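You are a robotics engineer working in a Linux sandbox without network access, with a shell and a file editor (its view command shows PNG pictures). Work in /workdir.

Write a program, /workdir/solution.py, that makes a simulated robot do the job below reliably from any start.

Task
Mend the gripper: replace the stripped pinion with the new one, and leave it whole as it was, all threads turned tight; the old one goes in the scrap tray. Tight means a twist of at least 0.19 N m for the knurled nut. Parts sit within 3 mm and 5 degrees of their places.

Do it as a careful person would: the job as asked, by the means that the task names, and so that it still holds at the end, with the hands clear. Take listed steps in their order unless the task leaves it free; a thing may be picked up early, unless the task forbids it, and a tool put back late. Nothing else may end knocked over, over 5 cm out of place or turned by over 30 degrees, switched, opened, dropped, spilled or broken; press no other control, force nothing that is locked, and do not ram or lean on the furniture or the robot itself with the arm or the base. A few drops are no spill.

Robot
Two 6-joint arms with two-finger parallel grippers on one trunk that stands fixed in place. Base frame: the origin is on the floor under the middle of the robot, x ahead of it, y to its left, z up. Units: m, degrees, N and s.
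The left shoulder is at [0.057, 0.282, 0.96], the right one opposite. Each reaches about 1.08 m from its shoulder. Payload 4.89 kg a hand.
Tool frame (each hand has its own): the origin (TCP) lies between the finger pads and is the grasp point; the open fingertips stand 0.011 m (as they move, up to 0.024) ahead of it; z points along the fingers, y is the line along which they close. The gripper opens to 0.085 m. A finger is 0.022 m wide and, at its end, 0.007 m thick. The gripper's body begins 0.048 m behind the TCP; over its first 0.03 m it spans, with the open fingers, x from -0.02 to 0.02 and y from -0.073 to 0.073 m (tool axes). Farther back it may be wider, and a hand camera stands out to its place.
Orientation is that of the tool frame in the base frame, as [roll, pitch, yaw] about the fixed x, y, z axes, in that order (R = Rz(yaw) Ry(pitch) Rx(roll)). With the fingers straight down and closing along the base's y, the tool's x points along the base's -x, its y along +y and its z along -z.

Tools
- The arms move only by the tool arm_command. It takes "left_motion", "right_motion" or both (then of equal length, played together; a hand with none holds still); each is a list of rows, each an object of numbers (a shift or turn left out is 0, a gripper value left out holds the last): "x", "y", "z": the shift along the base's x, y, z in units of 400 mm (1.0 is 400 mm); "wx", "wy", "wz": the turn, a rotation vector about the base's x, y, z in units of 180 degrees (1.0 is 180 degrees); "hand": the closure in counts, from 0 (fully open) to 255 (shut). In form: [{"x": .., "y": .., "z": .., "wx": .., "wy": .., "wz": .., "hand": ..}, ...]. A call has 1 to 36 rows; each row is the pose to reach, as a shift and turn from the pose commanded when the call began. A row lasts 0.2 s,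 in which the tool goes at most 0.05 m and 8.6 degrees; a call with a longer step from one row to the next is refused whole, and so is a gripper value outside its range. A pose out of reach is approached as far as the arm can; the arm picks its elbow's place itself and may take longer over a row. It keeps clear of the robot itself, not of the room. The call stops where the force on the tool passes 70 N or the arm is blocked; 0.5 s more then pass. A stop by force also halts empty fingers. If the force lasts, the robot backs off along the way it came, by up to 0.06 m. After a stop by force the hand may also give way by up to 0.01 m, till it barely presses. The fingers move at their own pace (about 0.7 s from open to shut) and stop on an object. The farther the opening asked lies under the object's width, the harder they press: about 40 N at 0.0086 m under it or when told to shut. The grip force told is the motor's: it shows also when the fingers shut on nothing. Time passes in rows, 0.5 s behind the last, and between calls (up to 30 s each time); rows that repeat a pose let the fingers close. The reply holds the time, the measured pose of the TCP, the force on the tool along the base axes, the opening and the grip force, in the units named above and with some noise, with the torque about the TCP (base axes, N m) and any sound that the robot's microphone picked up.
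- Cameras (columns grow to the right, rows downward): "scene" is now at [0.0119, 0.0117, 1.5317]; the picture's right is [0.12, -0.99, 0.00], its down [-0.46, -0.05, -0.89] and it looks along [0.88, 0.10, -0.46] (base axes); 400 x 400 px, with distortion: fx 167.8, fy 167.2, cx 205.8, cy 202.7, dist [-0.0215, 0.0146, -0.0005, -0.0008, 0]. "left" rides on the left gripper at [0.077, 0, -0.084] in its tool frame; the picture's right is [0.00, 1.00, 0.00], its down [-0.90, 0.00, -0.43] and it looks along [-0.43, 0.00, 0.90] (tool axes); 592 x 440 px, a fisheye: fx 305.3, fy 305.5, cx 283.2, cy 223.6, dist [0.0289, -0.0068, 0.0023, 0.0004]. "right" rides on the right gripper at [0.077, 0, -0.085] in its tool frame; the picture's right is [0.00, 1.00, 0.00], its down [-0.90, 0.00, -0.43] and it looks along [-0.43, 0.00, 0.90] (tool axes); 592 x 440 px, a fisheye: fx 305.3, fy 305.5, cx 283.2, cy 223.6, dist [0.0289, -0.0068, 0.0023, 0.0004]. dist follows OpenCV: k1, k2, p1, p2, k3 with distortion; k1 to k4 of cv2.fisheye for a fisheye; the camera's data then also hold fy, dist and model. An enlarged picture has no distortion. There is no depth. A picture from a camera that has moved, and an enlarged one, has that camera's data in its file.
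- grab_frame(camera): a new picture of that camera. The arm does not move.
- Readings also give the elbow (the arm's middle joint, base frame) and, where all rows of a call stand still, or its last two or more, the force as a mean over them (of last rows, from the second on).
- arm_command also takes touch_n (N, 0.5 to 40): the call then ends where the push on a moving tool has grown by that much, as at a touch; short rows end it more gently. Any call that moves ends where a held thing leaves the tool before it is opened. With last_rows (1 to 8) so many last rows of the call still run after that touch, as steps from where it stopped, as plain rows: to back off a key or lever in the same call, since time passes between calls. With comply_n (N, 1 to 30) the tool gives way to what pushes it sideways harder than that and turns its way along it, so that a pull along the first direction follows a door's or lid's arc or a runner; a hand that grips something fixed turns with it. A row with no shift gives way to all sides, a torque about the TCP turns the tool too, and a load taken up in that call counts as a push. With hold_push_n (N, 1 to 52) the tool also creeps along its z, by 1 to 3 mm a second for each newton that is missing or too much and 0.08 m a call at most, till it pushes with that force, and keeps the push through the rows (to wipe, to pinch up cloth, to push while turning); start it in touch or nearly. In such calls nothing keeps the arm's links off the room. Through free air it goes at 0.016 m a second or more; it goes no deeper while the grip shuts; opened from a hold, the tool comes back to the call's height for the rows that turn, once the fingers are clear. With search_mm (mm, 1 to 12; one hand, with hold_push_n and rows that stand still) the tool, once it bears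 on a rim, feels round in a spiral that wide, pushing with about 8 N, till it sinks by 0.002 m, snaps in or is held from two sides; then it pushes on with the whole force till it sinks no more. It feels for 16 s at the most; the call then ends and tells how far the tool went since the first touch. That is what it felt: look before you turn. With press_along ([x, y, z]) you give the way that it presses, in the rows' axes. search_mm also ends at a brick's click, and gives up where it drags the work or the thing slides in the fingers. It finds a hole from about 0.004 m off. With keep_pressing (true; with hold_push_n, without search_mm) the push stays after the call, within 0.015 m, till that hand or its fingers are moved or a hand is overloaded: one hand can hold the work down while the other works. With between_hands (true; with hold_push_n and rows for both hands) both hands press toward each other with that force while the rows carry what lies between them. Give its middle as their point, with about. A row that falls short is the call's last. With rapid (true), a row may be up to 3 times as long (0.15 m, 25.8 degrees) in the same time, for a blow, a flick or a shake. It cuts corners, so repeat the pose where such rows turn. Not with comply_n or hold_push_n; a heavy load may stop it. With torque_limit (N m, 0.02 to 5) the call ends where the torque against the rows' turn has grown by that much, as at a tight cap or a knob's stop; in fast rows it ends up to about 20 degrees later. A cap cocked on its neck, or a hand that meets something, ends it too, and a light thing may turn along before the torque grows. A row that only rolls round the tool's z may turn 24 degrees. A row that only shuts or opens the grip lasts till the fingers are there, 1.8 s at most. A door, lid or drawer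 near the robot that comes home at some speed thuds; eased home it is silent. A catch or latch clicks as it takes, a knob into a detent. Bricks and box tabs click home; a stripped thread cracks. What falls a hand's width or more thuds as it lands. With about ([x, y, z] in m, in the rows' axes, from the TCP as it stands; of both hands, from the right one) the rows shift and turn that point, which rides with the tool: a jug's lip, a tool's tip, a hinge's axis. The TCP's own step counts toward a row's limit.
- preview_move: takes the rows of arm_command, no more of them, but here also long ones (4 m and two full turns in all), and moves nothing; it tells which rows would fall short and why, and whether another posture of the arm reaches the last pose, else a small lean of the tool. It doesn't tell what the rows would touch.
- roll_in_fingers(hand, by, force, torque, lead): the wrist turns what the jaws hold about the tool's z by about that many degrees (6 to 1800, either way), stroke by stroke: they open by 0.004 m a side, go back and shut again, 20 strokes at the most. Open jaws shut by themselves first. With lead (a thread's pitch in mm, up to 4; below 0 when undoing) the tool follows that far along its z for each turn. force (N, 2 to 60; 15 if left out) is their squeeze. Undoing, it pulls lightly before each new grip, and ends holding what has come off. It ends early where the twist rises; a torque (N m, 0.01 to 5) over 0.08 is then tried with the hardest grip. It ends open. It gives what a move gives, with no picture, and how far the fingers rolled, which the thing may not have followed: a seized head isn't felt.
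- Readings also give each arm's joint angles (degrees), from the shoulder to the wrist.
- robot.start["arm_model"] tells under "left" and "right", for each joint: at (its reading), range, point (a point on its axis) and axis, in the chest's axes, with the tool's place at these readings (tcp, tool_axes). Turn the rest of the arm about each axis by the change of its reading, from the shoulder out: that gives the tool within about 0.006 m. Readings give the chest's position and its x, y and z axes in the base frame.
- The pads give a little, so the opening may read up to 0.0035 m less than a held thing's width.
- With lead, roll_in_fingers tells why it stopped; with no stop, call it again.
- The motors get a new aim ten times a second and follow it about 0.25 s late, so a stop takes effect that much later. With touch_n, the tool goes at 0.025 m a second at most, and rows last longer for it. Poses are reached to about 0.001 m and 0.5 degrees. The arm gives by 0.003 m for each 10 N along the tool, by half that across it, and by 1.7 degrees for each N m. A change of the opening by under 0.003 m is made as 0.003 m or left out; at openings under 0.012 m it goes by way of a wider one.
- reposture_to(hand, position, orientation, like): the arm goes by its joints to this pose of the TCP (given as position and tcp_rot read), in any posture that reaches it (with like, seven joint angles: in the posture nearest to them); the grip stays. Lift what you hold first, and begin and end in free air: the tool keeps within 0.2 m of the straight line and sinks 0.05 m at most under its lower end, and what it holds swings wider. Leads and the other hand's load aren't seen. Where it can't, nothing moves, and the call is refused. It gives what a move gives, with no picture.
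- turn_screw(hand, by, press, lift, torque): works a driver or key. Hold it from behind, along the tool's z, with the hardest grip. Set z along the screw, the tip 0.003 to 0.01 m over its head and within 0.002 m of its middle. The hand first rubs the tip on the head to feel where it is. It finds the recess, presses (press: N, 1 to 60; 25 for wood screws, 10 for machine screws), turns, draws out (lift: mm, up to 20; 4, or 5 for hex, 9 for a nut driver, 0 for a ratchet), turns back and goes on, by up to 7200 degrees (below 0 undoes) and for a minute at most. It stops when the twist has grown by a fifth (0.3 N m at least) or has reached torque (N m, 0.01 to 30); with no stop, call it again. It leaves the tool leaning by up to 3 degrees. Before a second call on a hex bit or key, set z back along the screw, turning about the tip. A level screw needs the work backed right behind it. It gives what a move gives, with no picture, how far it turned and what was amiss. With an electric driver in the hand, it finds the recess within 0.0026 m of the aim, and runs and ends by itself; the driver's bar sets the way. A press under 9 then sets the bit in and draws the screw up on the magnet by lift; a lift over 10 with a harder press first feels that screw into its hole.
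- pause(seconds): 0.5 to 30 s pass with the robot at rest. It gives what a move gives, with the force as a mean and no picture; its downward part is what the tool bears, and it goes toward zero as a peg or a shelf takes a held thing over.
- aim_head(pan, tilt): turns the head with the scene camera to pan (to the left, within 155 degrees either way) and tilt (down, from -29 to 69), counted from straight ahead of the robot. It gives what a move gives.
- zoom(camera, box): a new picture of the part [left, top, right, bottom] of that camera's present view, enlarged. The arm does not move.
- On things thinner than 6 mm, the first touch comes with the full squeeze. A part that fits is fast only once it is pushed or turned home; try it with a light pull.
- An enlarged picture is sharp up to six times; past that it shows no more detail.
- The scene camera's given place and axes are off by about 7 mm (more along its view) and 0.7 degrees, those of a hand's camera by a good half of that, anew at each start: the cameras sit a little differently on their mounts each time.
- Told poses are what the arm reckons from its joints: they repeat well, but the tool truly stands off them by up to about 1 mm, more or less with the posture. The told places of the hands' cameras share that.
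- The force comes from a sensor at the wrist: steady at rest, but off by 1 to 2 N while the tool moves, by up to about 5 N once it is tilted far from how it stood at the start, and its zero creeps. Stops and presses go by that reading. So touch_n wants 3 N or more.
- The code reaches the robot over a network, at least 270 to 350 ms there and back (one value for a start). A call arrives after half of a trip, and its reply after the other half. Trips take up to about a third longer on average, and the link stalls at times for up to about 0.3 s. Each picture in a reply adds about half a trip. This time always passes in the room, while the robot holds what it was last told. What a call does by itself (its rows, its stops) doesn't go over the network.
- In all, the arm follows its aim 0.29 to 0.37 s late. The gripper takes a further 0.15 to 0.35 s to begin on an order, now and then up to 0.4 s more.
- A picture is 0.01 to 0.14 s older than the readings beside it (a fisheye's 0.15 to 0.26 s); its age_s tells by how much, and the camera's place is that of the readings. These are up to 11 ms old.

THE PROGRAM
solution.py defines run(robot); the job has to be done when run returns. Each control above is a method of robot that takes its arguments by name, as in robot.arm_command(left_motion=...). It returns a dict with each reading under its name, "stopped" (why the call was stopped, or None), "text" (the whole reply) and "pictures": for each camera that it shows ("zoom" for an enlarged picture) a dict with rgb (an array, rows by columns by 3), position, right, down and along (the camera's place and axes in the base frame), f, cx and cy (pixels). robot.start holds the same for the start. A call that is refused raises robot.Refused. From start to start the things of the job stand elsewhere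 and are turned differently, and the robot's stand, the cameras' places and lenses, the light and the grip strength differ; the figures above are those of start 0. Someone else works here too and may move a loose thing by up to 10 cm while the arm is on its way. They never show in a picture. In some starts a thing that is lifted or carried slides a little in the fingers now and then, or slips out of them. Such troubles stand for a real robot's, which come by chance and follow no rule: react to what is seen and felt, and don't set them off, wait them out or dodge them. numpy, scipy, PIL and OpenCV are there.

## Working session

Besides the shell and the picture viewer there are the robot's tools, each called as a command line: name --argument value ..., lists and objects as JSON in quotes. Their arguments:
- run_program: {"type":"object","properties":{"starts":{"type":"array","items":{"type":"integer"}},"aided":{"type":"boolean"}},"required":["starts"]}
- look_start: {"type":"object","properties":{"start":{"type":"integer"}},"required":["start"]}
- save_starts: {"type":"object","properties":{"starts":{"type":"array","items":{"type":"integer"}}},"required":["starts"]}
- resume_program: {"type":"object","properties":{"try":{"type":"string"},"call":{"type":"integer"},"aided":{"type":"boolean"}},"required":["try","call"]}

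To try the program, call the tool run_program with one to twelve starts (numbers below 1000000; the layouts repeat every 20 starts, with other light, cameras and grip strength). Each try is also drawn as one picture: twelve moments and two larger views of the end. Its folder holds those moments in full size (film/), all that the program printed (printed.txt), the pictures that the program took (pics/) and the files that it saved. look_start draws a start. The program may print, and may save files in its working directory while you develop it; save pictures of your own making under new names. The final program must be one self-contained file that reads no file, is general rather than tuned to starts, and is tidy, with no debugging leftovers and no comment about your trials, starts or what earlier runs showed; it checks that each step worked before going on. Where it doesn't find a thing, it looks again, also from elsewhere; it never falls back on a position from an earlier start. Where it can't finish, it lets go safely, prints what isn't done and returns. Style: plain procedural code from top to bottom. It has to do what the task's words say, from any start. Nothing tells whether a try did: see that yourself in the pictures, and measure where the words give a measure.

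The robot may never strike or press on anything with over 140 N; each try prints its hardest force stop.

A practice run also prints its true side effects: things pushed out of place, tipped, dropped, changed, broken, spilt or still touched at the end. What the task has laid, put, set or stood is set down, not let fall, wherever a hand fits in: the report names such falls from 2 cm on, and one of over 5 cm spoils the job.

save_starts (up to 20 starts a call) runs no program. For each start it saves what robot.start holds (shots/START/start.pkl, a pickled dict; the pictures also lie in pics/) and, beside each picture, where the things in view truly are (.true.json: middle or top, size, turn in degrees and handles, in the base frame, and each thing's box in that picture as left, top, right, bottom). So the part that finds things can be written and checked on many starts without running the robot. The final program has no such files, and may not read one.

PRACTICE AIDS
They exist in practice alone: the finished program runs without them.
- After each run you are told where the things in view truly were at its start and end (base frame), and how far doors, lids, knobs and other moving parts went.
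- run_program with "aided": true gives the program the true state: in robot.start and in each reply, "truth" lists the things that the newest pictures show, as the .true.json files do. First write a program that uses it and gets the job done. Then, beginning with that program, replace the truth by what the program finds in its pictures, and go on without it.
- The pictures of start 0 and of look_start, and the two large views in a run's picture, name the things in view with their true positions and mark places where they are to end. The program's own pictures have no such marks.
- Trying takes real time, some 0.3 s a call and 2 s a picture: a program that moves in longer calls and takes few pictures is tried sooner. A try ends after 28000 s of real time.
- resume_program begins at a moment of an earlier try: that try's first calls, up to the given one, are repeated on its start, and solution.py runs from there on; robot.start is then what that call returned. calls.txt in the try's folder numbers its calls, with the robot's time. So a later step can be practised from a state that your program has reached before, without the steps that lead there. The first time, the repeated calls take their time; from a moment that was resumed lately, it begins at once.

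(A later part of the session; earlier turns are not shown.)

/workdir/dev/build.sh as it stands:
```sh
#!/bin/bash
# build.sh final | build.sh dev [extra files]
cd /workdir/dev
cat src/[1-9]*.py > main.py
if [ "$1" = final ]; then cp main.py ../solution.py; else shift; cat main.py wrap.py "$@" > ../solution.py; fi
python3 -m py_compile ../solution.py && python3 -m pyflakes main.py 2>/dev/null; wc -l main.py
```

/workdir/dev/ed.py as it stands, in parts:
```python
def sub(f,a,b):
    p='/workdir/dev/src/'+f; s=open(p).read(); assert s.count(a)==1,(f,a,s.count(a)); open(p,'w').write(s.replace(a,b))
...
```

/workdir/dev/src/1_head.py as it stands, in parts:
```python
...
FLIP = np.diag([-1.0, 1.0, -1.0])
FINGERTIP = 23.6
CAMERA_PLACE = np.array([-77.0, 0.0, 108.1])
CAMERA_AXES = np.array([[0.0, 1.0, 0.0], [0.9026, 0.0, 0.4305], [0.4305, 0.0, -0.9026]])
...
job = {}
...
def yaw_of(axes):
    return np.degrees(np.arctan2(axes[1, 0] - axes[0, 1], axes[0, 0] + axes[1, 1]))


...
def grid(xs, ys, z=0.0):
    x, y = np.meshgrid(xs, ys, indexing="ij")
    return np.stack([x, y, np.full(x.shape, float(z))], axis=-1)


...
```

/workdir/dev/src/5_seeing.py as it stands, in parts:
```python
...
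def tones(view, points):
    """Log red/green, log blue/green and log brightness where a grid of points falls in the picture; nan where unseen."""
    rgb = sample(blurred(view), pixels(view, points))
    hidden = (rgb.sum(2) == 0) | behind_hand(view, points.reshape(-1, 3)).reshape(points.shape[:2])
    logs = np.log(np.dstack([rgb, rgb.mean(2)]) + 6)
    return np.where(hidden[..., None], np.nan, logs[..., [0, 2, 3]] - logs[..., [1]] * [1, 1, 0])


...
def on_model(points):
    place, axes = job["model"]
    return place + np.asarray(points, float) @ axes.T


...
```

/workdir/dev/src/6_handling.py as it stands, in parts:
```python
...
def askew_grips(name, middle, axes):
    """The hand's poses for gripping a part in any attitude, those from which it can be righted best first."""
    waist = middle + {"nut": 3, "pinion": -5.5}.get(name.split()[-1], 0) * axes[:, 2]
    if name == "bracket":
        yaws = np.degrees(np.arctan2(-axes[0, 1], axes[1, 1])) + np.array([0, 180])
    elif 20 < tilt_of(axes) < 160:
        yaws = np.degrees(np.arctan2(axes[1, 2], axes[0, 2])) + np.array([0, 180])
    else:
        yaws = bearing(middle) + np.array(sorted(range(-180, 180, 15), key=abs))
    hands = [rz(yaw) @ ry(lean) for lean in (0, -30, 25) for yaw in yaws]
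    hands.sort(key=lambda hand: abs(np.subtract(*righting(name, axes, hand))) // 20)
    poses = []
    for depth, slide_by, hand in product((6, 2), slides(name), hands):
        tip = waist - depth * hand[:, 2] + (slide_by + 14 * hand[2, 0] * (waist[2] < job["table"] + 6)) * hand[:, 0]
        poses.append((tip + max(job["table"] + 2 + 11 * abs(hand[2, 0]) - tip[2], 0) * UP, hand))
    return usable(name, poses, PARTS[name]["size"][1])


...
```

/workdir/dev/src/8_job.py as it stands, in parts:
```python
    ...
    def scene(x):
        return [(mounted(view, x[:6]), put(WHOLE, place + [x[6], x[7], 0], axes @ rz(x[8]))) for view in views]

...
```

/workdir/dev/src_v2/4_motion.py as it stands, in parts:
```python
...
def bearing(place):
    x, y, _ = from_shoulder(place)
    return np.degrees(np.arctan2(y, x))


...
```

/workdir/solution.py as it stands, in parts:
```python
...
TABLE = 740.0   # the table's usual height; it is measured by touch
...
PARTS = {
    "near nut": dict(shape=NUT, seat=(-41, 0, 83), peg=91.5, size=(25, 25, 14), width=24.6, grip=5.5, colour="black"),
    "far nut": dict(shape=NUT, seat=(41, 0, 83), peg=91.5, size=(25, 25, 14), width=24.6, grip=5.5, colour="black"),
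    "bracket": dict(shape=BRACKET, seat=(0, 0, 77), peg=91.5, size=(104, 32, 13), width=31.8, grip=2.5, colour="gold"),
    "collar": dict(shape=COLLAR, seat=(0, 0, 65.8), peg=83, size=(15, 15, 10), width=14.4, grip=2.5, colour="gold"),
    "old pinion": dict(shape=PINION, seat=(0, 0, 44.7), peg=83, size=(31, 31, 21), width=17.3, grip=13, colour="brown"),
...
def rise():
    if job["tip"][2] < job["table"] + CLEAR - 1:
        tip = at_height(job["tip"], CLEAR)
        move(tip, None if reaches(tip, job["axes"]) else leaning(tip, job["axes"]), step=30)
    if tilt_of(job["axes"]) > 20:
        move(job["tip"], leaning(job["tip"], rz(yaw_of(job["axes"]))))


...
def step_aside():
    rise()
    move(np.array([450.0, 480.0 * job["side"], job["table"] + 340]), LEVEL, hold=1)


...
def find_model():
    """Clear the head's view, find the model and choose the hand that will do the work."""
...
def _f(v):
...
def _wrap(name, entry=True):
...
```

```bash
cd /workdir/dev && cp -r src src_v3 && awk 'length>120{print FILENAME": "FNR": "length": "$0}' src/*.py; cat ed.py; cat mkstate.py; cat restore.py; cat x2.py; cat tr1.py; cat state110.py | head -c 1500
```

```text
src/3_vision.py: 84: 123:     """The picture's edge across each sample: its pixel, the normal in mm per pixel, a weight, and the share that agree."""
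src/3_vision.py: 106: 122:     """Robustly fit the unknowns of scene(unknowns) -> [(view, edges)]; returns them and the share of edges that agree."""
src/3_vision.py: 116: 127:             step = -np.linalg.solve(weighted @ slopes.T + np.eye(len(spread)), weighted @ errors + (unknowns - start) / spread)
src/3_vision.py: 157: 121:     hidden = sum((np.hypot(x, y) < radius - 0.1) & (z > bottom + 0.4) & (z < top - 0.4) for radius, bottom, top in drums)
src/4_motion.py: 35: 122:     """Run rows of (fingertip place, turn since the call began, opening); returns whether one of the limits ended them."""
src/5_seeing.py: 29: 121:     """Log red/green, log blue/green and log brightness where a grid of points falls in the picture; nan where unseen."""
src/5_seeing.py: 156: 127:     """Points on the table or on the model where most views show a patch of the part's colour and size, the likeliest first."""
src/5_seeing.py: 158: 121:     layers = np.array([grid(np.arange(-220, 141, 2), np.arange(-480, 481, 2), height / 2 + z) for z in range(0, 91, 10)])
src/6_handling.py: 37: 130:     """Those poses that the arm reaches with the hand clear of known things, the roomy ones first and none like an earlier one."""
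src/6_handling.py: 42: 131:         if room > 0 and all(np.linalg.norm((tip - other)[:2]) > 4 or abs(hand[:, 1] @ axes[:, 1]) < 0.9 for other, axes in chosen):
src/6_handling.py: 63: 122:         yaws = (bearing(tip) if lean > 0.1 else yaw_of(job["model"][1])) + np.array(sorted(range(-180, 180, 15), key=abs))
src/6_handling.py: 337: 128:     """Find a part that isn't known to be fitted: where it was last, on its peg or anywhere else, and stand it up if need be."""
src/6_handling.py: 361: 123:     """Lower the held part slowly to a pose from just above it; returns how far short of it something holds the part up."""
src/6_handling.py: 370: 121:     """Hover over the part's seat and measure both the block and the grasp; returns the axes that the part is to have."""
src/8_job.py: 5: 121:     """Fit the camera's mount and the model's pose to views of the whole model; returns the share of edges that agree."""
src/8_job.py: 25: 126:     job["table tone"] = np.nanmedian(tones(view, on_model(grid(np.arange(-125, -70, 3), np.arange(-70, 71, 3)))), axis=(0, 1))
def sub(f,a,b):
    p='/workdir/dev/src/'+f; s=open(p).read(); assert s.count(a)==1,(f,a,s.count(a)); open(p,'w').write(s.replace(a,b))
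def fn(f,name,new):
    """replace a top-level function by new text"""
    import re
    p='/workdir/dev/src/'+f; s=open(p).read(); i=s.index('def %s('%name)
    m=re.search(r'\n\n\n(?=\S)',s[i:]); j=i+m.start()+1 if m else len(s)
    t=s[:i]+new.lstrip('\n')+s[j:]
    open(p,'w').write(t if new else s[:i]+s[j+2:])
import pickle,base64,zlib,sys
v=pickle.load(open(sys.argv[1],'rb'))
b=base64.b64encode(zlib.compress(pickle.dumps({'job':v['job']}))).decode()
open('/workdir/dev/'+sys.argv[2],'w').write("\nimport base64 as _b64, zlib as _zl\nSTATE=_pk.loads(_zl.decompress(_b64.b64decode(%r)))\n"%b)
print({k:x for k,x in v['job'].items() if k in('held','fitted','side')}, list(v['job']['loose']))

def restore(robot, pkl):
    v = _pk.load(open(pkl, 'rb')) if isinstance(pkl, str) else pkl
    job.clear(); job.update(attempt=0, blocked=[], tried=[], width=24.6, least=22.1); job.update(v['job'])
    class _RB:
        start = dict(robot.start, pictures=_START_PICS)
        def __getattr__(self, n): return getattr(robot, n)
    job.update(robot=_RB(), reply=robot.start)
    use_hand(job['side'])
_START_PICS = {k: dict(rgb=np.zeros((440, 592, 3), np.uint8), cx=283.2, cy=223.6, f=305.3) for k in ('left', 'right')}
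def truth_now(point=None):
    r = job['robot'].zoom(camera=job['hand'], box=[150, 100, 450, 400]) if point is None else job['robot'].grab_frame(camera=point)
    return r.get('truth') or []
def nut_truth(name):
    s = seat_of(name)[0]
    ts = [t for t in truth_now() if 'nut' in t['name'] and np.hypot(1000 * t['centre'][0] - s[0], 1000 * t['centre'][1] - s[1]) < 10]
    return ts[0]['yaw'] if ts else None

_TN = {'near nut': 'knurled nut', 'far nut': 'knurled nut', 'collar': 'brass collar', 'bracket': 'shaft bracket', 'old pinion': 'stripped pinion', 'new pinion': 'new pinion'}
def throw(name, where, height, yaw, tilt):
    if job['held'] != name: pick_up(name)
    hand = job['model'][1] @ rz(yaw * job['side']) @ ry(tilt)
    p = on_model([where[0], where[1] * job['side'], 0])
    travel(at_height(p, max(height, CLEAR)), hand)
    move(at_height(p, height), hand, step=20, touch_n=8)
    let_go(); set_fingers(60); job['loose'][name] = at_height(p, 130), LEVEL
    rise()
def trial(name, *a):
    try:
        if name not in job['loose'] and name not in job['fitted'] and job['held'] != name: find(name)
        _log('THROW', name, a); throw(name, *a)
    except Mishap as e:
        print(name, 'throw failed', e); recover(); return
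    for k in range(3):
        try:
            find(name); print(name, a, 'ok at', job['reply']['clock']); return
        except Mishap as e:
            print(name, a, e); recover()
    job['loose'].pop(name, None); job['fitted'].discard(name)
def run(robot):
    restore(robot, STATE)
    try:
        for t in TRIALS: trial(*t)
    except Exception:
        _log(_tb.format_exc()); print(_tb.format_exc()[-900:])
_sf = set_fingers
def set_fingers(width, hold=0):
    dbg = _sy._getframe(1).f_code.co_name == 'set_down' and tilt_of(job['axes']) > 15
    if dbg: look(job['tip'], 30)
    _sf(width, hold)
    if dbg: look(job['tip'], 30)
TRIALS = [('near nut', (-12, 0), 135, 0, 0), ('near nut', (-33, 6), 135, 0, 0), ('near nut', (10, 8), 135, 0, 0), ('near nut', (-55, 12), 135, 0, 0), ('near nut', (-48, -25), 135, 0, 0)]

import base64 as _b64, zlib as _zl
STATE=_pk.loads(_zl.decompress(_b64.b64decode('eJxrYJn6mo0BDGqn9DBn5SdNqZ2i0cNakpiUkzqlRyyvNLegUi8+Ob8oVS+3NKckM7GoKLFySg9bcXJiTmLRlMlTeljBaoB0SkllQSpIhCnNYkpnR/uUoCka3sw9jDZT/Pz8vP4DAZjwZiiZkuTM8XaP5t80uXaHKW1AdT0sGak5KVP8elhz8vOLU8Fu4MhLTSxSyCstmZLB0sMTX5SanJ9XXFJUmlwCtCODvYc9LwXimMlTvBlapzgzJk2BWMnozdw6JYMT1RkZvJiO6HSWKJO5M9P4ZJtDU+yNjepV4Qfk2pP/gF0FlM4Qz5AEmZwhDTfXm7ltSoZip7MH36ZtR//8f2+fNIe14ci+GHsGKIDy98PkocINaDQUfLAH2dM2pYc9DeZVTDtbwTZK3Dy9hC3raJuDwiL/E/LyLgcCuG/9JsalF67UGH8GuoSZU3PahXk5cJdC+fth8sS6NKkoMTk7FZ9Ldzkd+O9j0u5wy16wuYch+cD568eIcmlKn885UJjFvlYVKJiBCFMofz9MnkiXsiXn54CSKG6HWthyOAffbHOoYenT/x2m4CA1jZGoyK++DAmySU+WTUcOUih/P0yeSIdy5eekKBRk5mXm5+FxrNGu6fliNZ0Ol3efr7uUnOAAzj92hB2r0sv8+M39J/ahsaHrfji82L9zii3H9CM8+6B8e5j8tzOXjk4VF9hnlqNpVTxF1O7C+ejNv57s3Ivq2NIetrTMkpLUlCn9wExbnJmSOgWcn4AZODEvBVgIFGWmZ5QAS5KSzAI8nkmxeTspsq3TwajjbeHi8gSHHWy3m/3edoA908OSWJFajE0z3E+9vOzSSYde2otwzXv6++aj/Qd3i8dXsG/ab7NddeG844/sNcT85ky6/dLeRnXDktOeq/bzNR7acc1/m71kc4NBt6uGzUJRiS2XH7wH+6mHNTe/NA9bemaHONbCu+XZ92qb7/sTVH0uKP39sn+hwxq2Rv+X9ttP+xzf17Rlf5mSbqDOgWv2v/d1ar0xumof4vPb7oD89/0w01NSc/AExWH9Xetn3uh0yCwpsP711uNAG7PWX2ISodd29ym/gYksOz5Rg/dSgr1V1MpEk32B+6D8/TD5Oa4xlv6RF2xT+BTbrPYF2n19t5r7rdievf/B4D08EYJLfIWS/LxUPI4FJYULU5ftB9EPrmwApfCGyEghSLyxphclFuOL9czc1VMXXPpm68jwRVL+ao/dP7ATNA8Q8uofqFOZci/HiL7busct/hcbyAs+b8v2Sa/bYfMXKq/BoADy4j6m+7ECQHnbahklsJf/oXi1tFgPAKbwyro=')))
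```

```bash
cd /workdir/dev && cat > /tmp/tidy.py <<'EOF'
import sys; sys.path.insert(0,'/workdir/dev')
from ed import *
sub('3_vision.py','''"""The picture's edge across each sample: its pixel, the normal in mm per pixel, a weight, and the share that agree."""''',
 '''"""The picture's edge across each sample (pixel, normal in mm per pixel, weight) and the share that agree."""''')
sub('3_vision.py','''"""Robustly fit the unknowns of scene(unknowns) -> [(view, edges)]; returns them and the share of edges that agree."""''',
 '''"""Fit the unknowns of scene(unknowns) -> [(view, edges)]; returns them and the share of edges that agree."""''')
sub('3_vision.py','''            step = -np.linalg.solve(weighted @ slopes.T + np.eye(len(spread)), weighted @ errors + (unknowns - start) / spread)
''','''            gradient = weighted @ errors + (unknowns - start) / spread
            step = -np.linalg.solve(weighted @ slopes.T + np.eye(len(spread)), gradient)
''')
sub('3_vision.py','''    hidden = sum((np.hypot(x, y) < radius - 0.1) & (z > bottom + 0.4) & (z < top - 0.4) for radius, bottom, top in drums)
''','''    hidden = sum((np.hypot(x, y) < radius - 0.1) & (z > bottom + 0.4) & (z < top - 0.4)
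                 for radius, bottom, top in drums)
''')
sub('4_motion.py','''"""Run rows of (fingertip place, turn since the call began, opening); returns whether one of the limits ended them."""''',
 '''"""Run rows of (fingertip place, turn since the call began, opening); returns whether a limit ended them."""''')
sub('5_seeing.py','''"""Log red/green, log blue/green and log brightness where a grid of points falls in the picture; nan where unseen."""''',
 '''"""Log red/green, log blue/green and log brightness of the picture at a grid of points; nan where unseen."""''')
sub('5_seeing.py','''"""Points on the table or on the model where most views show a patch of the part's colour and size, the likeliest first."""''',
 '''"""Points on the table or the model where most views show the part's colour and size, the likeliest first."""''')
sub('5_seeing.py','''    layers = np.array([grid(np.arange(-220, 141, 2), np.arange(-480, 481, 2), height / 2 + z) for z in range(0, 91, 10)])
''','''    xs, ys = np.arange(-220, 141, 2), np.arange(-480, 481, 2)
    layers = np.array([grid(xs, ys, height / 2 + z) for z in range(0, 91, 10)])
''')
sub('6_handling.py','''"""Those poses that the arm reaches with the hand clear of known things, the roomy ones first and none like an earlier one."""''',
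 '''"""The poses that the arm reaches with the hand clear of known things, the roomy ones first and no two alike."""''')
sub('6_handling.py','''        if room > 0 and all(np.linalg.norm((tip - other)[:2]) > 4 or abs(hand[:, 1] @ axes[:, 1]) < 0.9 for other, axes in chosen):
''','''        if room > 0 and all(np.linalg.norm((tip - other)[:2]) > 4 or abs(hand[:, 1] @ axes[:, 1]) < 0.9
                            for other, axes in chosen):
''')
sub('6_handling.py','''        yaws = (bearing(tip) if lean > 0.1 else yaw_of(job["model"][1])) + np.array(sorted(range(-180, 180, 15), key=abs))
''','''        yaws = (bearing(tip) if lean > 0.1 else yaw_of(job["model"][1])) + HEADINGS
''')
sub('6_handling.py','''        yaws = bearing(middle) + np.array(sorted(range(-180, 180, 15), key=abs))
''','''        yaws = bearing(middle) + HEADINGS
''')
sub('1_head.py','''FINGERTIP = 23.6
''','''HEADINGS = np.array(sorted(range(-180, 180, 15), key=abs))
FINGERTIP = 23.6
''')
sub('6_handling.py','''"""Find a part that isn't known to be fitted: where it was last, on its peg or anywhere else, and stand it up if need be."""''',
 '''"""Find a loose part where it was last, on its peg or anywhere else, and stand it up if need be."""''')
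sub('6_handling.py','''"""Lower the held part slowly to a pose from just above it; returns how far short of it something holds the part up."""''',
 '''"""Lower the held part slowly to a pose from just above it; returns how far short of it the part is held up."""''')
sub('6_handling.py','''"""Hover over the part's seat and measure both the block and the grasp; returns the axes that the part is to have."""''',
 '''"""Hover over the part's seat and measure the block and the grasp; returns the axes that the part is to have."""''')
sub('8_job.py','''"""Fit the camera's mount and the model's pose to views of the whole model; returns the share of edges that agree."""''',
 '''"""Fit the camera's mount and the model's pose to views of the model; returns the share of edges that agree."""''')
sub('8_job.py','''    job["table tone"] = np.nanmedian(tones(view, on_model(grid(np.arange(-125, -70, 3), np.arange(-70, 71, 3)))), axis=(0, 1))
''','''    foreground = on_model(grid(np.arange(-125, -70, 3), np.arange(-70, 71, 3)))
    job["table tone"] = np.nanmedian(tones(view, foreground), axis=(0, 1))
''')
EOF
python3 /tmp/tidy.py && awk 'length>120{print FILENAME": "FNR": "length": "$0}' src/*.py; ./build.sh final; ls ../runs | tail -15; cat sum.sh rs.sh
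```

```text
1347 main.py
031_start69
031_start70
031_start71
032_start60
032_start68
032_start69
032_start72
032_start73
032_start74
032_start75
032_start76
032_start77
032_start78
032_start79
032_start88
#!/bin/bash
# probes per peg, mesh probes, tighten results, nut-top, force stops by touch
for r in /workdir/runs/$1*; do echo -n "${r##*start}: "; awk '/> onto_peg/{m=1;n=0} (m||k)&&/< probe/{n++} /(<|!) onto_peg/{m=0; printf "p%d ", n} /> mesh_with_racks/{k=1;n=0} k&&/ \. mesh_with_racks 33/{printf "ROCK "} k&&/ \. fit_part|! mesh/{k=0; printf "m%d ", n} /< tighten/{printf "t%s ", $NF} /< feel_nut_top/{printf "h%.1f ", $NF} /> search/{s++} /> examine/{e++} END{print "search", s, "exam", e}' $r/log.txt; done
#!/bin/bash
# rescue summary
awk '/THROW/{print; name=$3} /> examine/{e=$0; t=""} /   T /{if(e!="")last[$3" "$4" "$5]=$0} /< (examine|inspect|stand_up|search)|> stand_up|> set_down|  ! (straddle|take_hold|stand_up|search|find|park)|< patches/{print}' /workdir/runs/$1/log.txt | sed -E 's/ +/ /g; s/, /,/g; s/< patches.*\) = /< patches /; s/\.[0-9]+(,|\])/\1/g' | cut -c1-130
```

run_program --starts '[200,201,202,203,204,205,206,207,208,209,210,211]' --aided false

```text
start 200: the program ran to its end; ended at 828 s after 367 calls; force stops 0; side effects: none; picture: runs/033_start200/film.png
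truly, at the start (base frame, m): rack jaw middle [0.884, 0.06, 0.817], turned -90.0 degrees; rack jaw middle [0.87, 0.04, 0.817], turned 90.0 degrees; new pinion middle [0.811, -0.096, 0.754], turned -94.0 degrees; shaft bracket middle [0.877, 0.05, 0.823], turned -90.0 degrees; knurled nut middle [0.836, 0.05, 0.83], turned -90.0 degrees; knurled nut middle [0.918, 0.05, 0.83], turned -90.0 degrees; stripped pinion middle [0.877, 0.049, 0.795], turned 0.0 degrees; grip scrap top [0.877, 0.24, 0.744], turned -90.0 degrees; motor driver middle [0.822, 0.425, 0.758], turned -90.0 degrees; control board middle [0.837, 0.495, 0.758], turned -90.0 degrees; range sensor middle [0.892, 0.38, 0.763], turned -90.0 degrees; battery pack middle [0.842, 0.57, 0.758], turned -90.0 degrees; beacon middle [0.907, 0.47, 0.762], turned -90.0 degrees; module board middle [0.907, 0.47, 0.744], turned -90.0 degrees; planet gear middle [0.827, -0.267, 0.755], turned -90.0 degrees; scrap tray middle [0.877, 0.24, 0.749], turned -90.0 degrees
truly, at the end (base frame, m): rack jaw middle [0.884, 0.061, 0.817], turned -90.0 degrees; rack jaw middle [0.87, 0.04, 0.817], turned 91.0 degrees; new pinion middle [0.877, 0.05, 0.795], turned -180.0 degrees; brass collar middle [0.877, 0.05, 0.811], turned -90.0 degrees; shaft bracket middle [0.877, 0.051, 0.823], turned -90.0 degrees; knurled nut middle [0.836, 0.05, 0.83], turned 72.0 degrees; knurled nut middle [0.918, 0.05, 0.83], turned 110.0 degrees; stripped pinion middle [0.867, 0.234, 0.754], turned 77.0 degrees; grip scrap top [0.877, 0.24, 0.744], turned -90.0 degrees
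The gripper is mended and the stripped pinion is in the scrap tray.

start 201: the program ran to its end; ended at 104 s after 51 calls; force stops 0; side effects: none; picture: runs/033_start201/film.png
truly, at the start (base frame, m): rack jaw middle [0.784, 0.06, 0.817], turned -90.0 degrees; rack jaw middle [0.77, 0.04, 0.817], turned 90.0 degrees; new pinion middle [0.766, -0.104, 0.754], turned -86.0 degrees; shaft bracket middle [0.777, 0.05, 0.823], turned -90.0 degrees; knurled nut middle [0.736, 0.05, 0.83], turned -90.0 degrees; knurled nut middle [0.818, 0.05, 0.83], turned -90.0 degrees; stripped pinion middle [0.777, 0.049, 0.795], turned 0.0 degrees; grip scrap top [0.777, 0.24, 0.744], turned -90.0 degrees; motor driver middle [0.722, 0.425, 0.758], turned -90.0 degrees; range sensor middle [0.792, 0.38, 0.763], turned -90.0 degrees; control board middle [0.737, 0.495, 0.758], turned -90.0 degrees; beacon middle [0.807, 0.47, 0.762], turned -90.0 degrees; scrap tray middle [0.777, 0.24, 0.749], turned -90.0 degrees; planet gear middle [0.727, -0.267, 0.755], turned -90.0 degrees; module board middle [0.807, 0.47, 0.744], turned -90.0 degrees; battery pack middle [0.742, 0.57, 0.758], turned -90.0 degrees
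truly, at the end (base frame, m): rack jaw middle [0.784, 0.06, 0.817], turned -90.0 degrees; rack jaw middle [0.77, 0.04, 0.817], turned 90.0 degrees; new pinion middle [0.766, -0.104, 0.754], turned -86.0 degrees; shaft bracket middle [0.777, 0.05, 0.823], turned -90.0 degrees; knurled nut middle [0.736, 0.05, 0.83], turned -90.0 degrees; knurled nut middle [0.818, 0.05, 0.83], turned -90.0 degrees; stripped pinion middle [0.777, 0.049, 0.795], turned 0.0 degrees; grip scrap top [0.777, 0.24, 0.744], turned -90.0 degrees; hand knob middle [0.72, -0.465, 0.758], turned 0.0 degrees; motor driver middle [0.722, 0.425, 0.758], turned -90.0 degrees
The job isn't done: the model gripper can't be found.
Still to do: take off the near nut.
Still to do: take off the far nut.
Still to do: take off the bracket.
Still to do: take off the collar.
Still to do: scrap the old pinion.
Still to do: fit the new pinion.
Still to do: fit the collar.
Still to do: fit the bracket.
Still to do: screw on the far nut.
Still to do: screw on the near nut.

start 202: the program ran to its end; ended at 846 s after 369 calls; force stops 0; side effects: none; picture: runs/033_start202/film.png
truly, at the start (base frame, m): rack jaw middle [0.734, 0.06, 0.817], turned -90.0 degrees; rack jaw middle [0.72, 0.04, 0.817], turned 90.0 degrees; new pinion middle [0.726, -0.148, 0.754], turned -91.0 degrees; shaft bracket middle [0.727, 0.05, 0.823], turned -90.0 degrees; knurled nut middle [0.686, 0.05, 0.83], turned -90.0 degrees; knurled nut middle [0.768, 0.05, 0.83], turned -90.0 degrees; stripped pinion middle [0.727, 0.049, 0.795], turned 0.0 degrees; grip scrap top [0.727, 0.24, 0.744], turned -90.0 degrees; planet gear middle [0.677, -0.267, 0.755], turned -90.0 degrees; motor driver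 middle [0.672, 0.425, 0.758], turned -90.0 degrees; range sensor middle [0.742, 0.38, 0.763], turned -90.0 degrees; planet gear middle [0.757, -0.267, 0.755], turned -90.0 degrees; control board middle [0.687, 0.495, 0.758], turned -90.0 degrees; spares tray middle [0.726, -0.148, 0.749], turned -91.0 degrees; scrap tray middle [0.727, 0.24, 0.749], turned -90.0 degrees; beacon middle [0.757, 0.47, 0.762], turned -90.0 degrees
truly, at the end (base frame, m): rack jaw middle [0.734, 0.061, 0.817], turned -91.0 degrees; rack jaw middle [0.72, 0.04, 0.817], turned 90.0 degrees; new pinion middle [0.727, 0.05, 0.795], turned 180.0 degrees; shaft bracket middle [0.727, 0.051, 0.823], turned -91.0 degrees; knurled nut middle [0.686, 0.051, 0.83], turned 39.0 degrees; knurled nut middle [0.768, 0.05, 0.83], turned 69.0 degrees; stripped pinion middle [0.718, 0.232, 0.754], turned 74.0 degrees; grip scrap top [0.727, 0.24, 0.744], turned -90.0 degrees; hand knob middle [0.67, -0.465, 0.758], turned 0.0 degrees; motor driver middle [0.672, 0.425, 0.758], turned -90.0 degrees; control board middle [0.687, 0.495, 0.758], turned -90.0 degrees; battery pack middle [0.692, 0.57, 0.758], turned -90.0 degrees
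The gripper is mended and the stripped pinion is in the scrap tray.

start 203: the program ran to its end; ended at 802 s after 358 calls; force stops 0; side effects: none; picture: runs/033_start203/film.png
truly, at the start (base frame, m): rack jaw middle [0.784, 0.06, 0.817], turned -90.0 degrees; rack jaw middle [0.77, 0.04, 0.817], turned 90.0 degrees; new pinion middle [0.734, -0.11, 0.754], turned -70.0 degrees; shaft bracket middle [0.777, 0.05, 0.823], turned -90.0 degrees; knurled nut middle [0.736, 0.05, 0.83], turned -90.0 degrees; knurled nut middle [0.818, 0.05, 0.83], turned -90.0 degrees; stripped pinion middle [0.777, 0.049, 0.795], turned 0.0 degrees; grip scrap top [0.777, 0.24, 0.744], turned -90.0 degrees; motor driver middle [0.722, 0.425, 0.758], turned -90.0 degrees; range sensor middle [0.792, 0.38, 0.763], turned -90.0 degrees; control board middle [0.737, 0.495, 0.758], turned -90.0 degrees; beacon middle [0.807, 0.47, 0.762], turned -90.0 degrees; scrap tray middle [0.777, 0.24, 0.749], turned -90.0 degrees; module board middle [0.807, 0.47, 0.744], turned -90.0 degrees; rover wheel middle [0.882, 0.377, 0.756], turned -90.0 degrees; battery pack middle [0.742, 0.57, 0.758], turned -90.0 degrees
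truly, at the end (base frame, m): rack jaw middle [0.784, 0.061, 0.817], turned -89.0 degrees; rack jaw middle [0.77, 0.04, 0.817], turned 91.0 degrees; new pinion middle [0.778, 0.05, 0.795], turned -155.0 degrees; brass collar middle [0.778, 0.05, 0.811], turned -90.0 degrees; shaft bracket middle [0.778, 0.051, 0.823], turned 90.0 degrees; knurled nut middle [0.736, 0.05, 0.83], turned 77.0 degrees; knurled nut middle [0.818, 0.05, 0.83], turned 104.0 degrees; stripped pinion middle [0.769, 0.232, 0.754], turned 75.0 degrees; grip scrap top [0.777, 0.24, 0.744], turned -90.0 degrees; hand knob middle [0.72, -0.465, 0.758], turned 0.0 degrees; motor driver middle [0.722, 0.425, 0.758], turned -90.0 degrees
The gripper is mended and the stripped pinion is in the scrap tray.

start 204: the program ran to its end; ended at 817 s after 372 calls; force stops 0; side effects: none; picture: runs/033_start204/film.png
truly, at the start (base frame, m): rack jaw middle [0.784, -0.09, 0.817], turned -90.0 degrees; rack jaw middle [0.77, -0.11, 0.817], turned 90.0 degrees; new pinion middle [0.74, -0.308, 0.754], turned -89.0 degrees; shaft bracket middle [0.777, -0.1, 0.823], turned -90.0 degrees; knurled nut middle [0.736, -0.1, 0.83], turned -90.0 degrees; knurled nut middle [0.818, -0.1, 0.83], turned -90.0 degrees; stripped pinion middle [0.777, -0.101, 0.795], turned 0.0 degrees; grip scrap top [0.777, 0.09, 0.744], turned -90.0 degrees; motor driver middle [0.722, 0.275, 0.758], turned -90.0 degrees; control board middle [0.737, 0.345, 0.758], turned -90.0 degrees; range sensor middle [0.792, 0.23, 0.763], turned -90.0 degrees; planet gear middle [0.727, -0.417, 0.755], turned -90.0 degrees; beacon middle [0.807, 0.32, 0.762], turned -90.0 degrees; spares tray middle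 [0.74, -0.308, 0.749], turned -89.0 degrees; battery pack middle [0.742, 0.42, 0.758], turned -90.0 degrees; module board middle [0.807, 0.32, 0.744], turned -90.0 degrees
truly, at the end (base frame, m): rack jaw middle [0.784, -0.09, 0.817], turned -90.0 degrees; rack jaw middle [0.77, -0.111, 0.817], turned 90.0 degrees; new pinion middle [0.777, -0.1, 0.795], turned 0.0 degrees; shaft bracket middle [0.777, -0.1, 0.823], turned -90.0 degrees; knurled nut middle [0.736, -0.1, 0.83], turned 103.0 degrees; knurled nut middle [0.818, -0.1, 0.83], turned 73.0 degrees; stripped pinion middle [0.766, 0.081, 0.754], turned -55.0 degrees; grip scrap top [0.777, 0.09, 0.744], turned -90.0 degrees; planet gear middle [0.727, -0.417, 0.755], turned -90.0 degrees
The gripper is mended and the stripped pinion is in the scrap tray.

start 205: the program ran to its end; ended at 835 s after 357 calls; force stops 0; side effects: none; picture: runs/033_start205/film.png
truly, at the start (base frame, m): rack jaw middle [0.784, -0.09, 0.817], turned -90.0 degrees; rack jaw middle [0.77, -0.11, 0.817], turned 90.0 degrees; new pinion middle [0.766, -0.264, 0.754], turned -91.0 degrees; shaft bracket middle [0.777, -0.1, 0.823], turned -90.0 degrees; knurled nut middle [0.736, -0.1, 0.83], turned -90.0 degrees; knurled nut middle [0.818, -0.1, 0.83], turned -90.0 degrees; stripped pinion middle [0.777, -0.101, 0.795], turned 0.0 degrees; grip scrap top [0.777, 0.09, 0.744], turned -90.0 degrees; motor driver middle [0.722, 0.275, 0.758], turned -90.0 degrees; range sensor middle [0.792, 0.23, 0.763], turned -90.0 degrees; scrap tray middle [0.777, 0.09, 0.749], turned -90.0 degrees; control board middle [0.737, 0.345, 0.758], turned -90.0 degrees; beacon middle [0.807, 0.32, 0.762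], turned -90.0 degrees; module board middle [0.807, 0.32, 0.744], turned -90.0 degrees; rover wheel middle [0.882, 0.227, 0.756], turned -90.0 degrees; planet gear middle [0.727, -0.417, 0.755], turned -90.0 degrees
truly, at the end (base frame, m): rack jaw middle [0.784, -0.089, 0.817], turned -90.0 degrees; rack jaw middle [0.77, -0.11, 0.817], turned 90.0 degrees; new pinion middle [0.777, -0.1, 0.795], turned 0.0 degrees; brass collar middle [0.777, -0.1, 0.811], turned -80.0 degrees; shaft bracket middle [0.777, -0.1, 0.823], turned -90.0 degrees; knurled nut middle [0.736, -0.1, 0.83], turned 104.0 degrees; knurled nut middle [0.818, -0.1, 0.83], turned 106.0 degrees; stripped pinion middle [0.767, 0.081, 0.754], turned -55.0 degrees; grip scrap top [0.777, 0.09, 0.744], turned -90.0 degrees; planet gear middle [0.727, -0.417, 0.755], turned -90.0 degrees
The gripper is mended and the stripped pinion is in the scrap tray.

start 206: the program ran to its end; ended at 847 s after 364 calls; force stops 0; side effects: none; picture: runs/033_start206/film.png
truly, at the start (base frame, m): rack jaw middle [0.784, 0.01, 0.817], turned -90.0 degrees; rack jaw middle [0.77, -0.01, 0.817], turned 90.0 degrees; new pinion middle [0.736, -0.168, 0.754], turned -93.0 degrees; shaft bracket middle [0.777, 0.0, 0.823], turned -90.0 degrees; knurled nut middle [0.736, 0.0, 0.83], turned -90.0 degrees; knurled nut middle [0.818, 0.0, 0.83], turned -90.0 degrees; stripped pinion middle [0.777, -0.001, 0.795], turned 0.0 degrees; grip scrap top [0.777, 0.19, 0.744], turned -90.0 degrees; motor driver middle [0.722, 0.375, 0.758], turned -90.0 degrees; range sensor middle [0.792, 0.33, 0.763], turned -90.0 degrees; scrap tray middle [0.777, 0.19, 0.749], turned -90.0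 degrees; control board middle [0.737, 0.445, 0.758], turned -90.0 degrees; beacon middle [0.807, 0.42, 0.762], turned -90.0 degrees; module board middle [0.807, 0.42, 0.744], turned -90.0 degrees; rover wheel middle [0.882, 0.327, 0.756], turned -90.0 degrees; battery pack middle [0.742, 0.52, 0.758], turned -90.0 degrees
truly, at the end (base frame, m): rack jaw middle [0.784, 0.01, 0.817], turned -90.0 degrees; rack jaw middle [0.77, -0.011, 0.817], turned 91.0 degrees; new pinion middle [0.777, 0.0, 0.795], turned 0.0 degrees; brass collar middle [0.777, 0.0, 0.811], turned -90.0 degrees; shaft bracket middle [0.777, 0.0, 0.823], turned 90.0 degrees; knurled nut middle [0.736, 0.0, 0.83], turned 77.0 degrees; knurled nut middle [0.818, 0.0, 0.83], turned 90.0 degrees; stripped pinion middle [0.764, 0.182, 0.754], turned -50.0 degrees; grip scrap top [0.777, 0.19, 0.744], turned -90.0 degrees; hand knob middle [0.72, -0.515, 0.758], turned 0.0 degrees
The gripper is mended and the stripped pinion is in the scrap tray.

start 207: the program ran to its end; ended at 826 s after 365 calls; force stops 0; side effects: none; picture: runs/033_start207/film.png
truly, at the start (base frame, m): rack jaw middle [0.834, -0.04, 0.817], turned -90.0 degrees; rack jaw middle [0.82, -0.06, 0.817], turned 90.0 degrees; new pinion middle [0.821, -0.228, 0.754], turned -106.0 degrees; shaft bracket middle [0.827, -0.05, 0.823], turned -90.0 degrees; knurled nut middle [0.786, -0.05, 0.83], turned -90.0 degrees; knurled nut middle [0.868, -0.05, 0.83], turned -90.0 degrees; stripped pinion middle [0.827, -0.051, 0.795], turned 0.0 degrees; grip scrap top [0.827, 0.14, 0.744], turned -90.0 degrees; planet gear middle [0.777, -0.367, 0.755], turned -90.0 degrees; spares tray middle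 [0.821, -0.228, 0.749], turned -106.0 degrees; planet gear middle [0.857, -0.367, 0.755], turned -90.0 degrees; ring gear board middle [0.857, -0.465, 0.744], turned -90.0 degrees; hand knob middle [0.77, -0.565, 0.758], turned 0.0 degrees; gripper body middle [0.827, -0.05, 0.785], turned -90.0 degrees; planet gear middle [0.937, -0.367, 0.755], turned -90.0 degrees; motor driver middle [0.772, 0.325, 0.758], turned -90.0 degrees
truly, at the end (base frame, m): rack jaw middle [0.834, -0.039, 0.817], turned -90.0 degrees; rack jaw middle [0.82, -0.06, 0.817], turned 90.0 degrees; new pinion middle [0.827, -0.05, 0.795], turned -26.0 degrees; brass collar middle [0.827, -0.05, 0.811], turned -90.0 degrees; shaft bracket middle [0.826, -0.05, 0.823], turned 90.0 degrees; knurled nut middle [0.786, -0.05, 0.83], turned 110.0 degrees; knurled nut middle [0.868, -0.05, 0.83], turned 108.0 degrees; stripped pinion middle [0.814, 0.131, 0.754], turned -54.0 degrees; grip scrap top [0.827, 0.14, 0.744], turned -90.0 degrees
The gripper is mended and the stripped pinion is in the scrap tray.

start 208: the program ran to its end; ended at 831 s after 356 calls; force stops 0; side effects: none; picture: runs/033_start208/film.png
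truly, at the start (base frame, m): rack jaw middle [0.784, 0.11, 0.817], turned -90.0 degrees; rack jaw middle [0.77, 0.09, 0.817], turned 90.0 degrees; new pinion middle [0.759, -0.082, 0.754], turned -99.0 degrees; shaft bracket middle [0.777, 0.1, 0.823], turned -90.0 degrees; knurled nut middle [0.736, 0.1, 0.83], turned -90.0 degrees; knurled nut middle [0.818, 0.1, 0.83], turned -90.0 degrees; stripped pinion middle [0.777, 0.099, 0.795], turned 0.0 degrees; grip scrap top [0.777, 0.29, 0.744], turned -90.0 degrees; motor driver middle [0.722, 0.475, 0.758], turned -90.0 degrees; planet gear middle [0.727, -0.217, 0.755], turned -90.0 degrees; range sensor middle [0.792, 0.43, 0.763], turned -90.0 degrees; spares tray middle [0.759, -0.082, 0.749], turned -99.0 degrees; control board middle [0.737, 0.545, 0.758], turned -90.0 degrees; scrap tray middle [0.777, 0.29, 0.749], turned -90.0 degrees; beacon middle [0.807, 0.52, 0.762], turned -90.0 degrees; planet gear middle [0.807, -0.217, 0.755], turned -90.0 degrees
truly, at the end (base frame, m): rack jaw middle [0.784, 0.111, 0.817], turned -90.0 degrees; rack jaw middle [0.77, 0.089, 0.817], turned 90.0 degrees; new pinion middle [0.777, 0.1, 0.795], turned -179.0 degrees; brass collar middle [0.777, 0.1, 0.811], turned -90.0 degrees; shaft bracket middle [0.778, 0.1, 0.823], turned -90.0 degrees; knurled nut middle [0.736, 0.1, 0.83], turned 105.0 degrees; knurled nut middle [0.818, 0.1, 0.83], turned 113.0 degrees; stripped pinion middle [0.769, 0.284, 0.754], turned 79.0 degrees; grip scrap top [0.777, 0.29, 0.744], turned -90.0 degrees; motor driver middle [0.722, 0.475, 0.758], turned -90.0 degrees; hand knob middle [0.72, -0.415, 0.758], turned 0.0 degrees
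The gripper is mended and the stripped pinion is in the scrap tray.

start 209: the program ran to its end; ended at 877 s after 387 calls; force stops 0; side effects: none; picture: runs/033_start209/film.png
truly, at the start (base frame, m): rack jaw middle [0.784, 0.06, 0.817], turned -90.0 degrees; rack jaw middle [0.77, 0.04, 0.817], turned 90.0 degrees; new pinion middle [0.728, -0.139, 0.754], turned -68.0 degrees; shaft bracket middle [0.777, 0.05, 0.823], turned -90.0 degrees; knurled nut middle [0.736, 0.05, 0.83], turned -90.0 degrees; knurled nut middle [0.818, 0.05, 0.83], turned -90.0 degrees; stripped pinion middle [0.777, 0.049, 0.795], turned 0.0 degrees; grip scrap top [0.777, 0.24, 0.744], turned -90.0 degrees; motor driver middle [0.722, 0.425, 0.758], turned -90.0 degrees; range sensor middle [0.792, 0.38, 0.763], turned -90.0 degrees; control board middle [0.737, 0.495, 0.758], turned -90.0 degrees; beacon middle [0.807, 0.47, 0.762], turned -90.0 degrees; module board middle [0.807, 0.47, 0.744], turned -90.0 degrees; scrap tray middle [0.777, 0.24, 0.749], turned -90.0 degrees; battery pack middle [0.742, 0.57, 0.758], turned -90.0 degrees; rover wheel middle [0.882, 0.377, 0.756], turned -90.0 degrees
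truly, at the end (base frame, m): rack jaw middle [0.784, 0.06, 0.817], turned -90.0 degrees; rack jaw middle [0.77, 0.039, 0.817], turned 91.0 degrees; new pinion middle [0.777, 0.05, 0.795], turned -153.0 degrees; brass collar middle [0.777, 0.05, 0.811], turned -90.0 degrees; shaft bracket middle [0.777, 0.05, 0.823], turned -90.0 degrees; knurled nut middle [0.736, 0.05, 0.83], turned 116.0 degrees; knurled nut middle [0.818, 0.05, 0.83], turned 70.0 degrees; stripped pinion middle [0.768, 0.231, 0.754], turned 75.0 degrees; grip scrap top [0.777, 0.24, 0.744], turned -90.0 degrees; hand knob middle [0.72, -0.465, 0.758], turned 0.0 degrees; motor driver middle [0.722, 0.425, 0.758], turned -90.0 degrees
The gripper is mended and the stripped pinion is in the scrap tray.

start 210: the program ran to its end; ended at 830 s after 379 calls; force stops 0; side effects: none; picture: runs/033_start210/film.png
truly, at the start (base frame, m): rack jaw middle [0.834, -0.04, 0.817], turned -90.0 degrees; rack jaw middle [0.82, -0.06, 0.817], turned 90.0 degrees; new pinion middle [0.801, -0.249, 0.754], turned -79.0 degrees; shaft bracket middle [0.827, -0.05, 0.823], turned -90.0 degrees; knurled nut middle [0.868, -0.05, 0.83], turned -90.0 degrees; grip scrap top [0.827, 0.14, 0.744], turned -90.0 degrees; spares tray middle [0.801, -0.249, 0.749], turned -79.0 degrees; planet gear middle [0.777, -0.367, 0.755], turned -90.0 degrees; gripper body middle [0.827, -0.05, 0.785], turned -90.0 degrees; planet gear middle [0.857, -0.367, 0.755], turned -90.0 degrees; motor driver middle [0.772, 0.325, 0.758], turned -90.0 degrees
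truly, at the end (base frame, m): rack jaw middle [0.834, -0.039, 0.817], turned -90.0 degrees; rack jaw middle [0.82, -0.06, 0.817], turned 90.0 degrees; new pinion middle [0.827, -0.05, 0.795], turned 1.0 degrees; brass collar middle [0.827, -0.05, 0.811], turned -90.0 degrees; shaft bracket middle [0.827, -0.05, 0.823], turned -90.0 degrees; knurled nut middle [0.786, -0.05, 0.83], turned 77.0 degrees; knurled nut middle [0.868, -0.05, 0.83], turned 80.0 degrees; stripped pinion middle [0.815, 0.131, 0.754], turned -54.0 degrees; grip scrap top [0.827, 0.14, 0.744], turned -90.0 degrees
Trying again: the fingers missed the far nut.
The gripper is mended and the stripped pinion is in the scrap tray.

start 211: the program ran to its end; ended at 804 s after 358 calls; force stops 0; side effects: none; picture: runs/033_start211/film.png
truly, at the start (base frame, m): rack jaw middle [0.834, 0.11, 0.817], turned -90.0 degrees; rack jaw middle [0.82, 0.09, 0.817], turned 90.0 degrees; new pinion middle [0.753, -0.054, 0.754], turned -94.0 degrees; shaft bracket middle [0.827, 0.1, 0.823], turned -90.0 degrees; knurled nut middle [0.786, 0.1, 0.83], turned -90.0 degrees; grip scrap top [0.827, 0.29, 0.744], turned -90.0 degrees; motor driver middle [0.772, 0.475, 0.758], turned -90.0 degrees; spares tray middle [0.753, -0.054, 0.749], turned -94.0 degrees; planet gear middle [0.777, -0.217, 0.755], turned -90.0 degrees; control board middle [0.787, 0.545, 0.758], turned -90.0 degrees; range sensor middle [0.842, 0.43, 0.763], turned -90.0 degrees; scrap tray middle [0.827, 0.29, 0.749], turned -90.0 degrees; beacon middle [0.857, 0.52, 0.762], turned -90.0 degrees; battery pack middle [0.792, 0.62, 0.758], turned -90.0 degrees; planet gear middle [0.857, -0.217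, 0.755], turned -90.0 degrees; module board middle [0.857, 0.52, 0.744], turned -90.0 degrees
truly, at the end (base frame, m): rack jaw middle [0.834, 0.11, 0.817], turned -89.0 degrees; rack jaw middle [0.82, 0.089, 0.817], turned 90.0 degrees; new pinion middle [0.827, 0.1, 0.795], turned -180.0 degrees; brass collar middle [0.827, 0.1, 0.811], turned -90.0 degrees; shaft bracket middle [0.826, 0.099, 0.823], turned 90.0 degrees; knurled nut middle [0.786, 0.1, 0.83], turned 77.0 degrees; knurled nut middle [0.868, 0.1, 0.83], turned 74.0 degrees; stripped pinion middle [0.818, 0.28, 0.754], turned 80.0 degrees; grip scrap top [0.827, 0.29, 0.744], turned -90.0 degrees
The gripper is mended and the stripped pinion is in the scrap tray.
```

View /workdir/runs/033_start201/film.png

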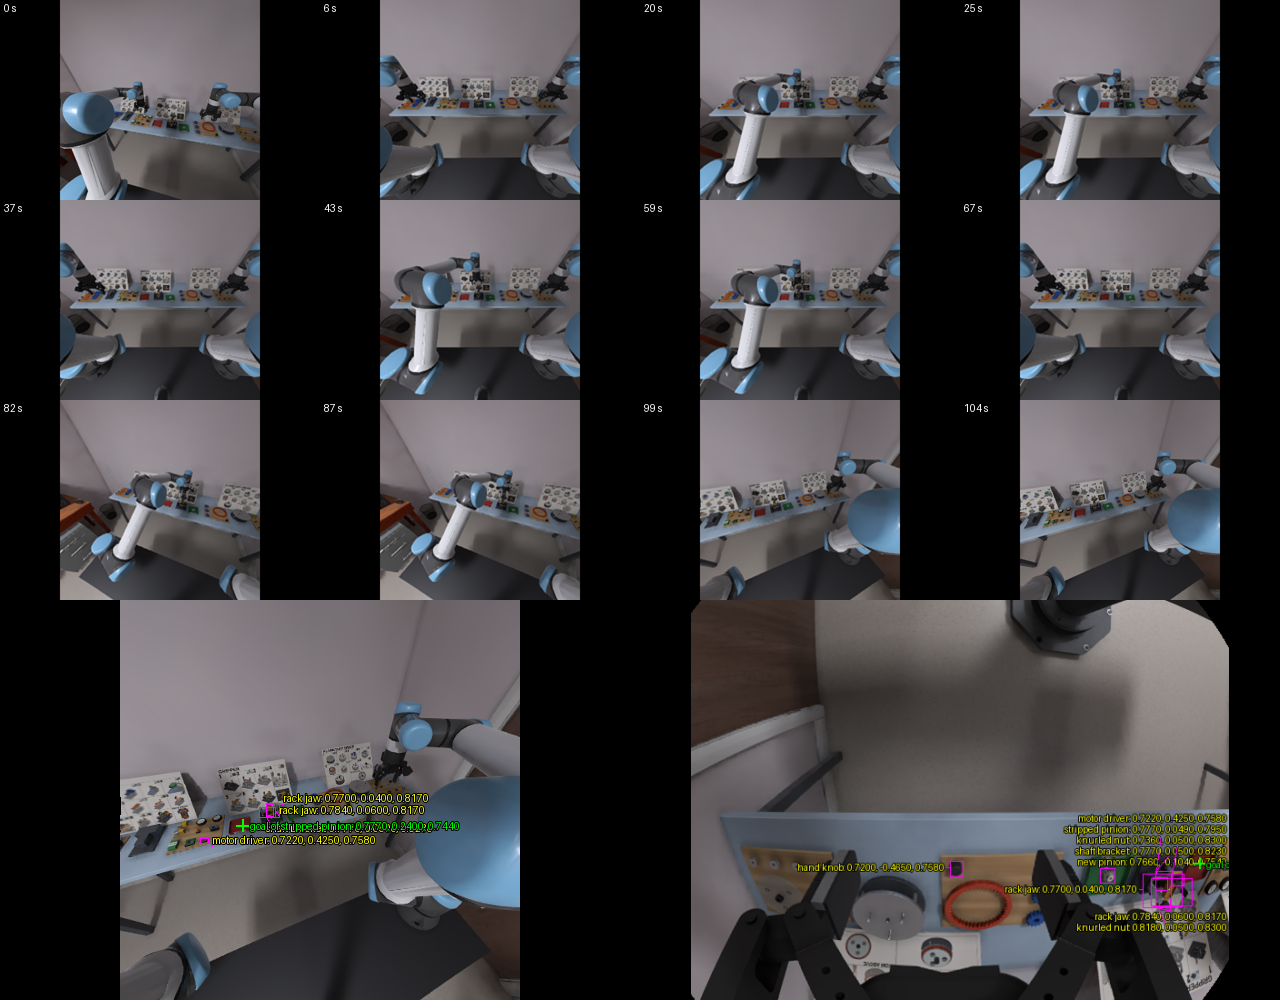

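```bash
cd /workdir/runs/033_start201; ls . pics; cut -c1-170 calls.txt | head -60
```

```text
.:
calls.txt
film
film.png
pics
printed.txt
solution.py

pics:
000_left.json
000_left.png
000_right.json
000_right.png
000_scene.json
000_scene.png
005_zoom.json
005_zoom.png
008_zoom.json
008_zoom.png
010_zoom.json
010_zoom.png
013_zoom.json
013_zoom.png
016_zoom.json
016_zoom.png
019_zoom.json
019_zoom.png
025_zoom.json
025_zoom.png
028_zoom.json
028_zoom.png
030_zoom.json
030_zoom.png
033_zoom.json
033_zoom.png
036_zoom.json
036_zoom.png
039_zoom.json
039_zoom.png
044_zoom.json
044_zoom.png
047_zoom.json
047_zoom.png
049_zoom.json
049_zoom.png
052_zoom.json
052_zoom.png
055_zoom.json
055_zoom.png
058_zoom.json
058_zoom.png
064_zoom.json
064_zoom.png
1 2.2 s arm_command
2 4.8 s arm_command
3 6.3 s aim_head
4 6.6 s zoom
5 12.4 s arm_command
6 12.7 s zoom
7 15.2 s arm_command
8 15.5 s zoom
9 19.8 s arm_command
10 20.1 s zoom
11 23.2 s arm_command
12 24.6 s arm_command
13 24.9 s zoom
14 28.3 s arm_command
15 28.6 s zoom
16 31.3 s arm_command
17 35.5 s arm_command
18 36.9 s aim_head
19 37.2 s zoom
20 43.4 s arm_command
21 43.7 s zoom
22 46.1 s arm_command
23 46.5 s zoom
24 50.9 s arm_command
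25 51.2 s zoom
26 54.2 s arm_command
27 55.6 s arm_command
28 55.9 s zoom
29 59.4 s arm_command
30 59.8 s zoom
31 62.6 s arm_command
32 66.8 s arm_command
33 68.3 s aim_head
34 68.7 s zoom
35 74.1 s arm_command
36 74.4 s zoom
37 76.8 s arm_command
38 77.1 s zoom
39 81.5 s arm_command
40 81.8 s zoom
41 85.0 s arm_command
42 86.3 s arm_command
43 86.7 s zoom
44 90.1 s arm_command
45 90.4 s zoom
46 93.1 s arm_command
47 97.3 s arm_command
48 99.0 s aim_head
49 99.4 s zoom
50 102.8 s arm_command
51 104.2 s arm_command
```

```bash
cd /workdir/dev && cp ../solution.py final_v1.py && cat > x6.py <<'EOF'
_wrap('spot', False)
def run(robot):
    job.clear()
    job.update(robot=robot, reply=robot.start, table=TABLE, held=None, loose={}, blocked=[], tried=[], fitted=set(PARTS) - {"new pinion"})
    try:
        find_model(); print('found', _f(job['mount']), job['table'], _f(job['model']))
        rise(); step_aside()
    except Mishap as e:
        print(e)
EOF
./build.sh dev x6.py
```

```text
1347 main.py
```

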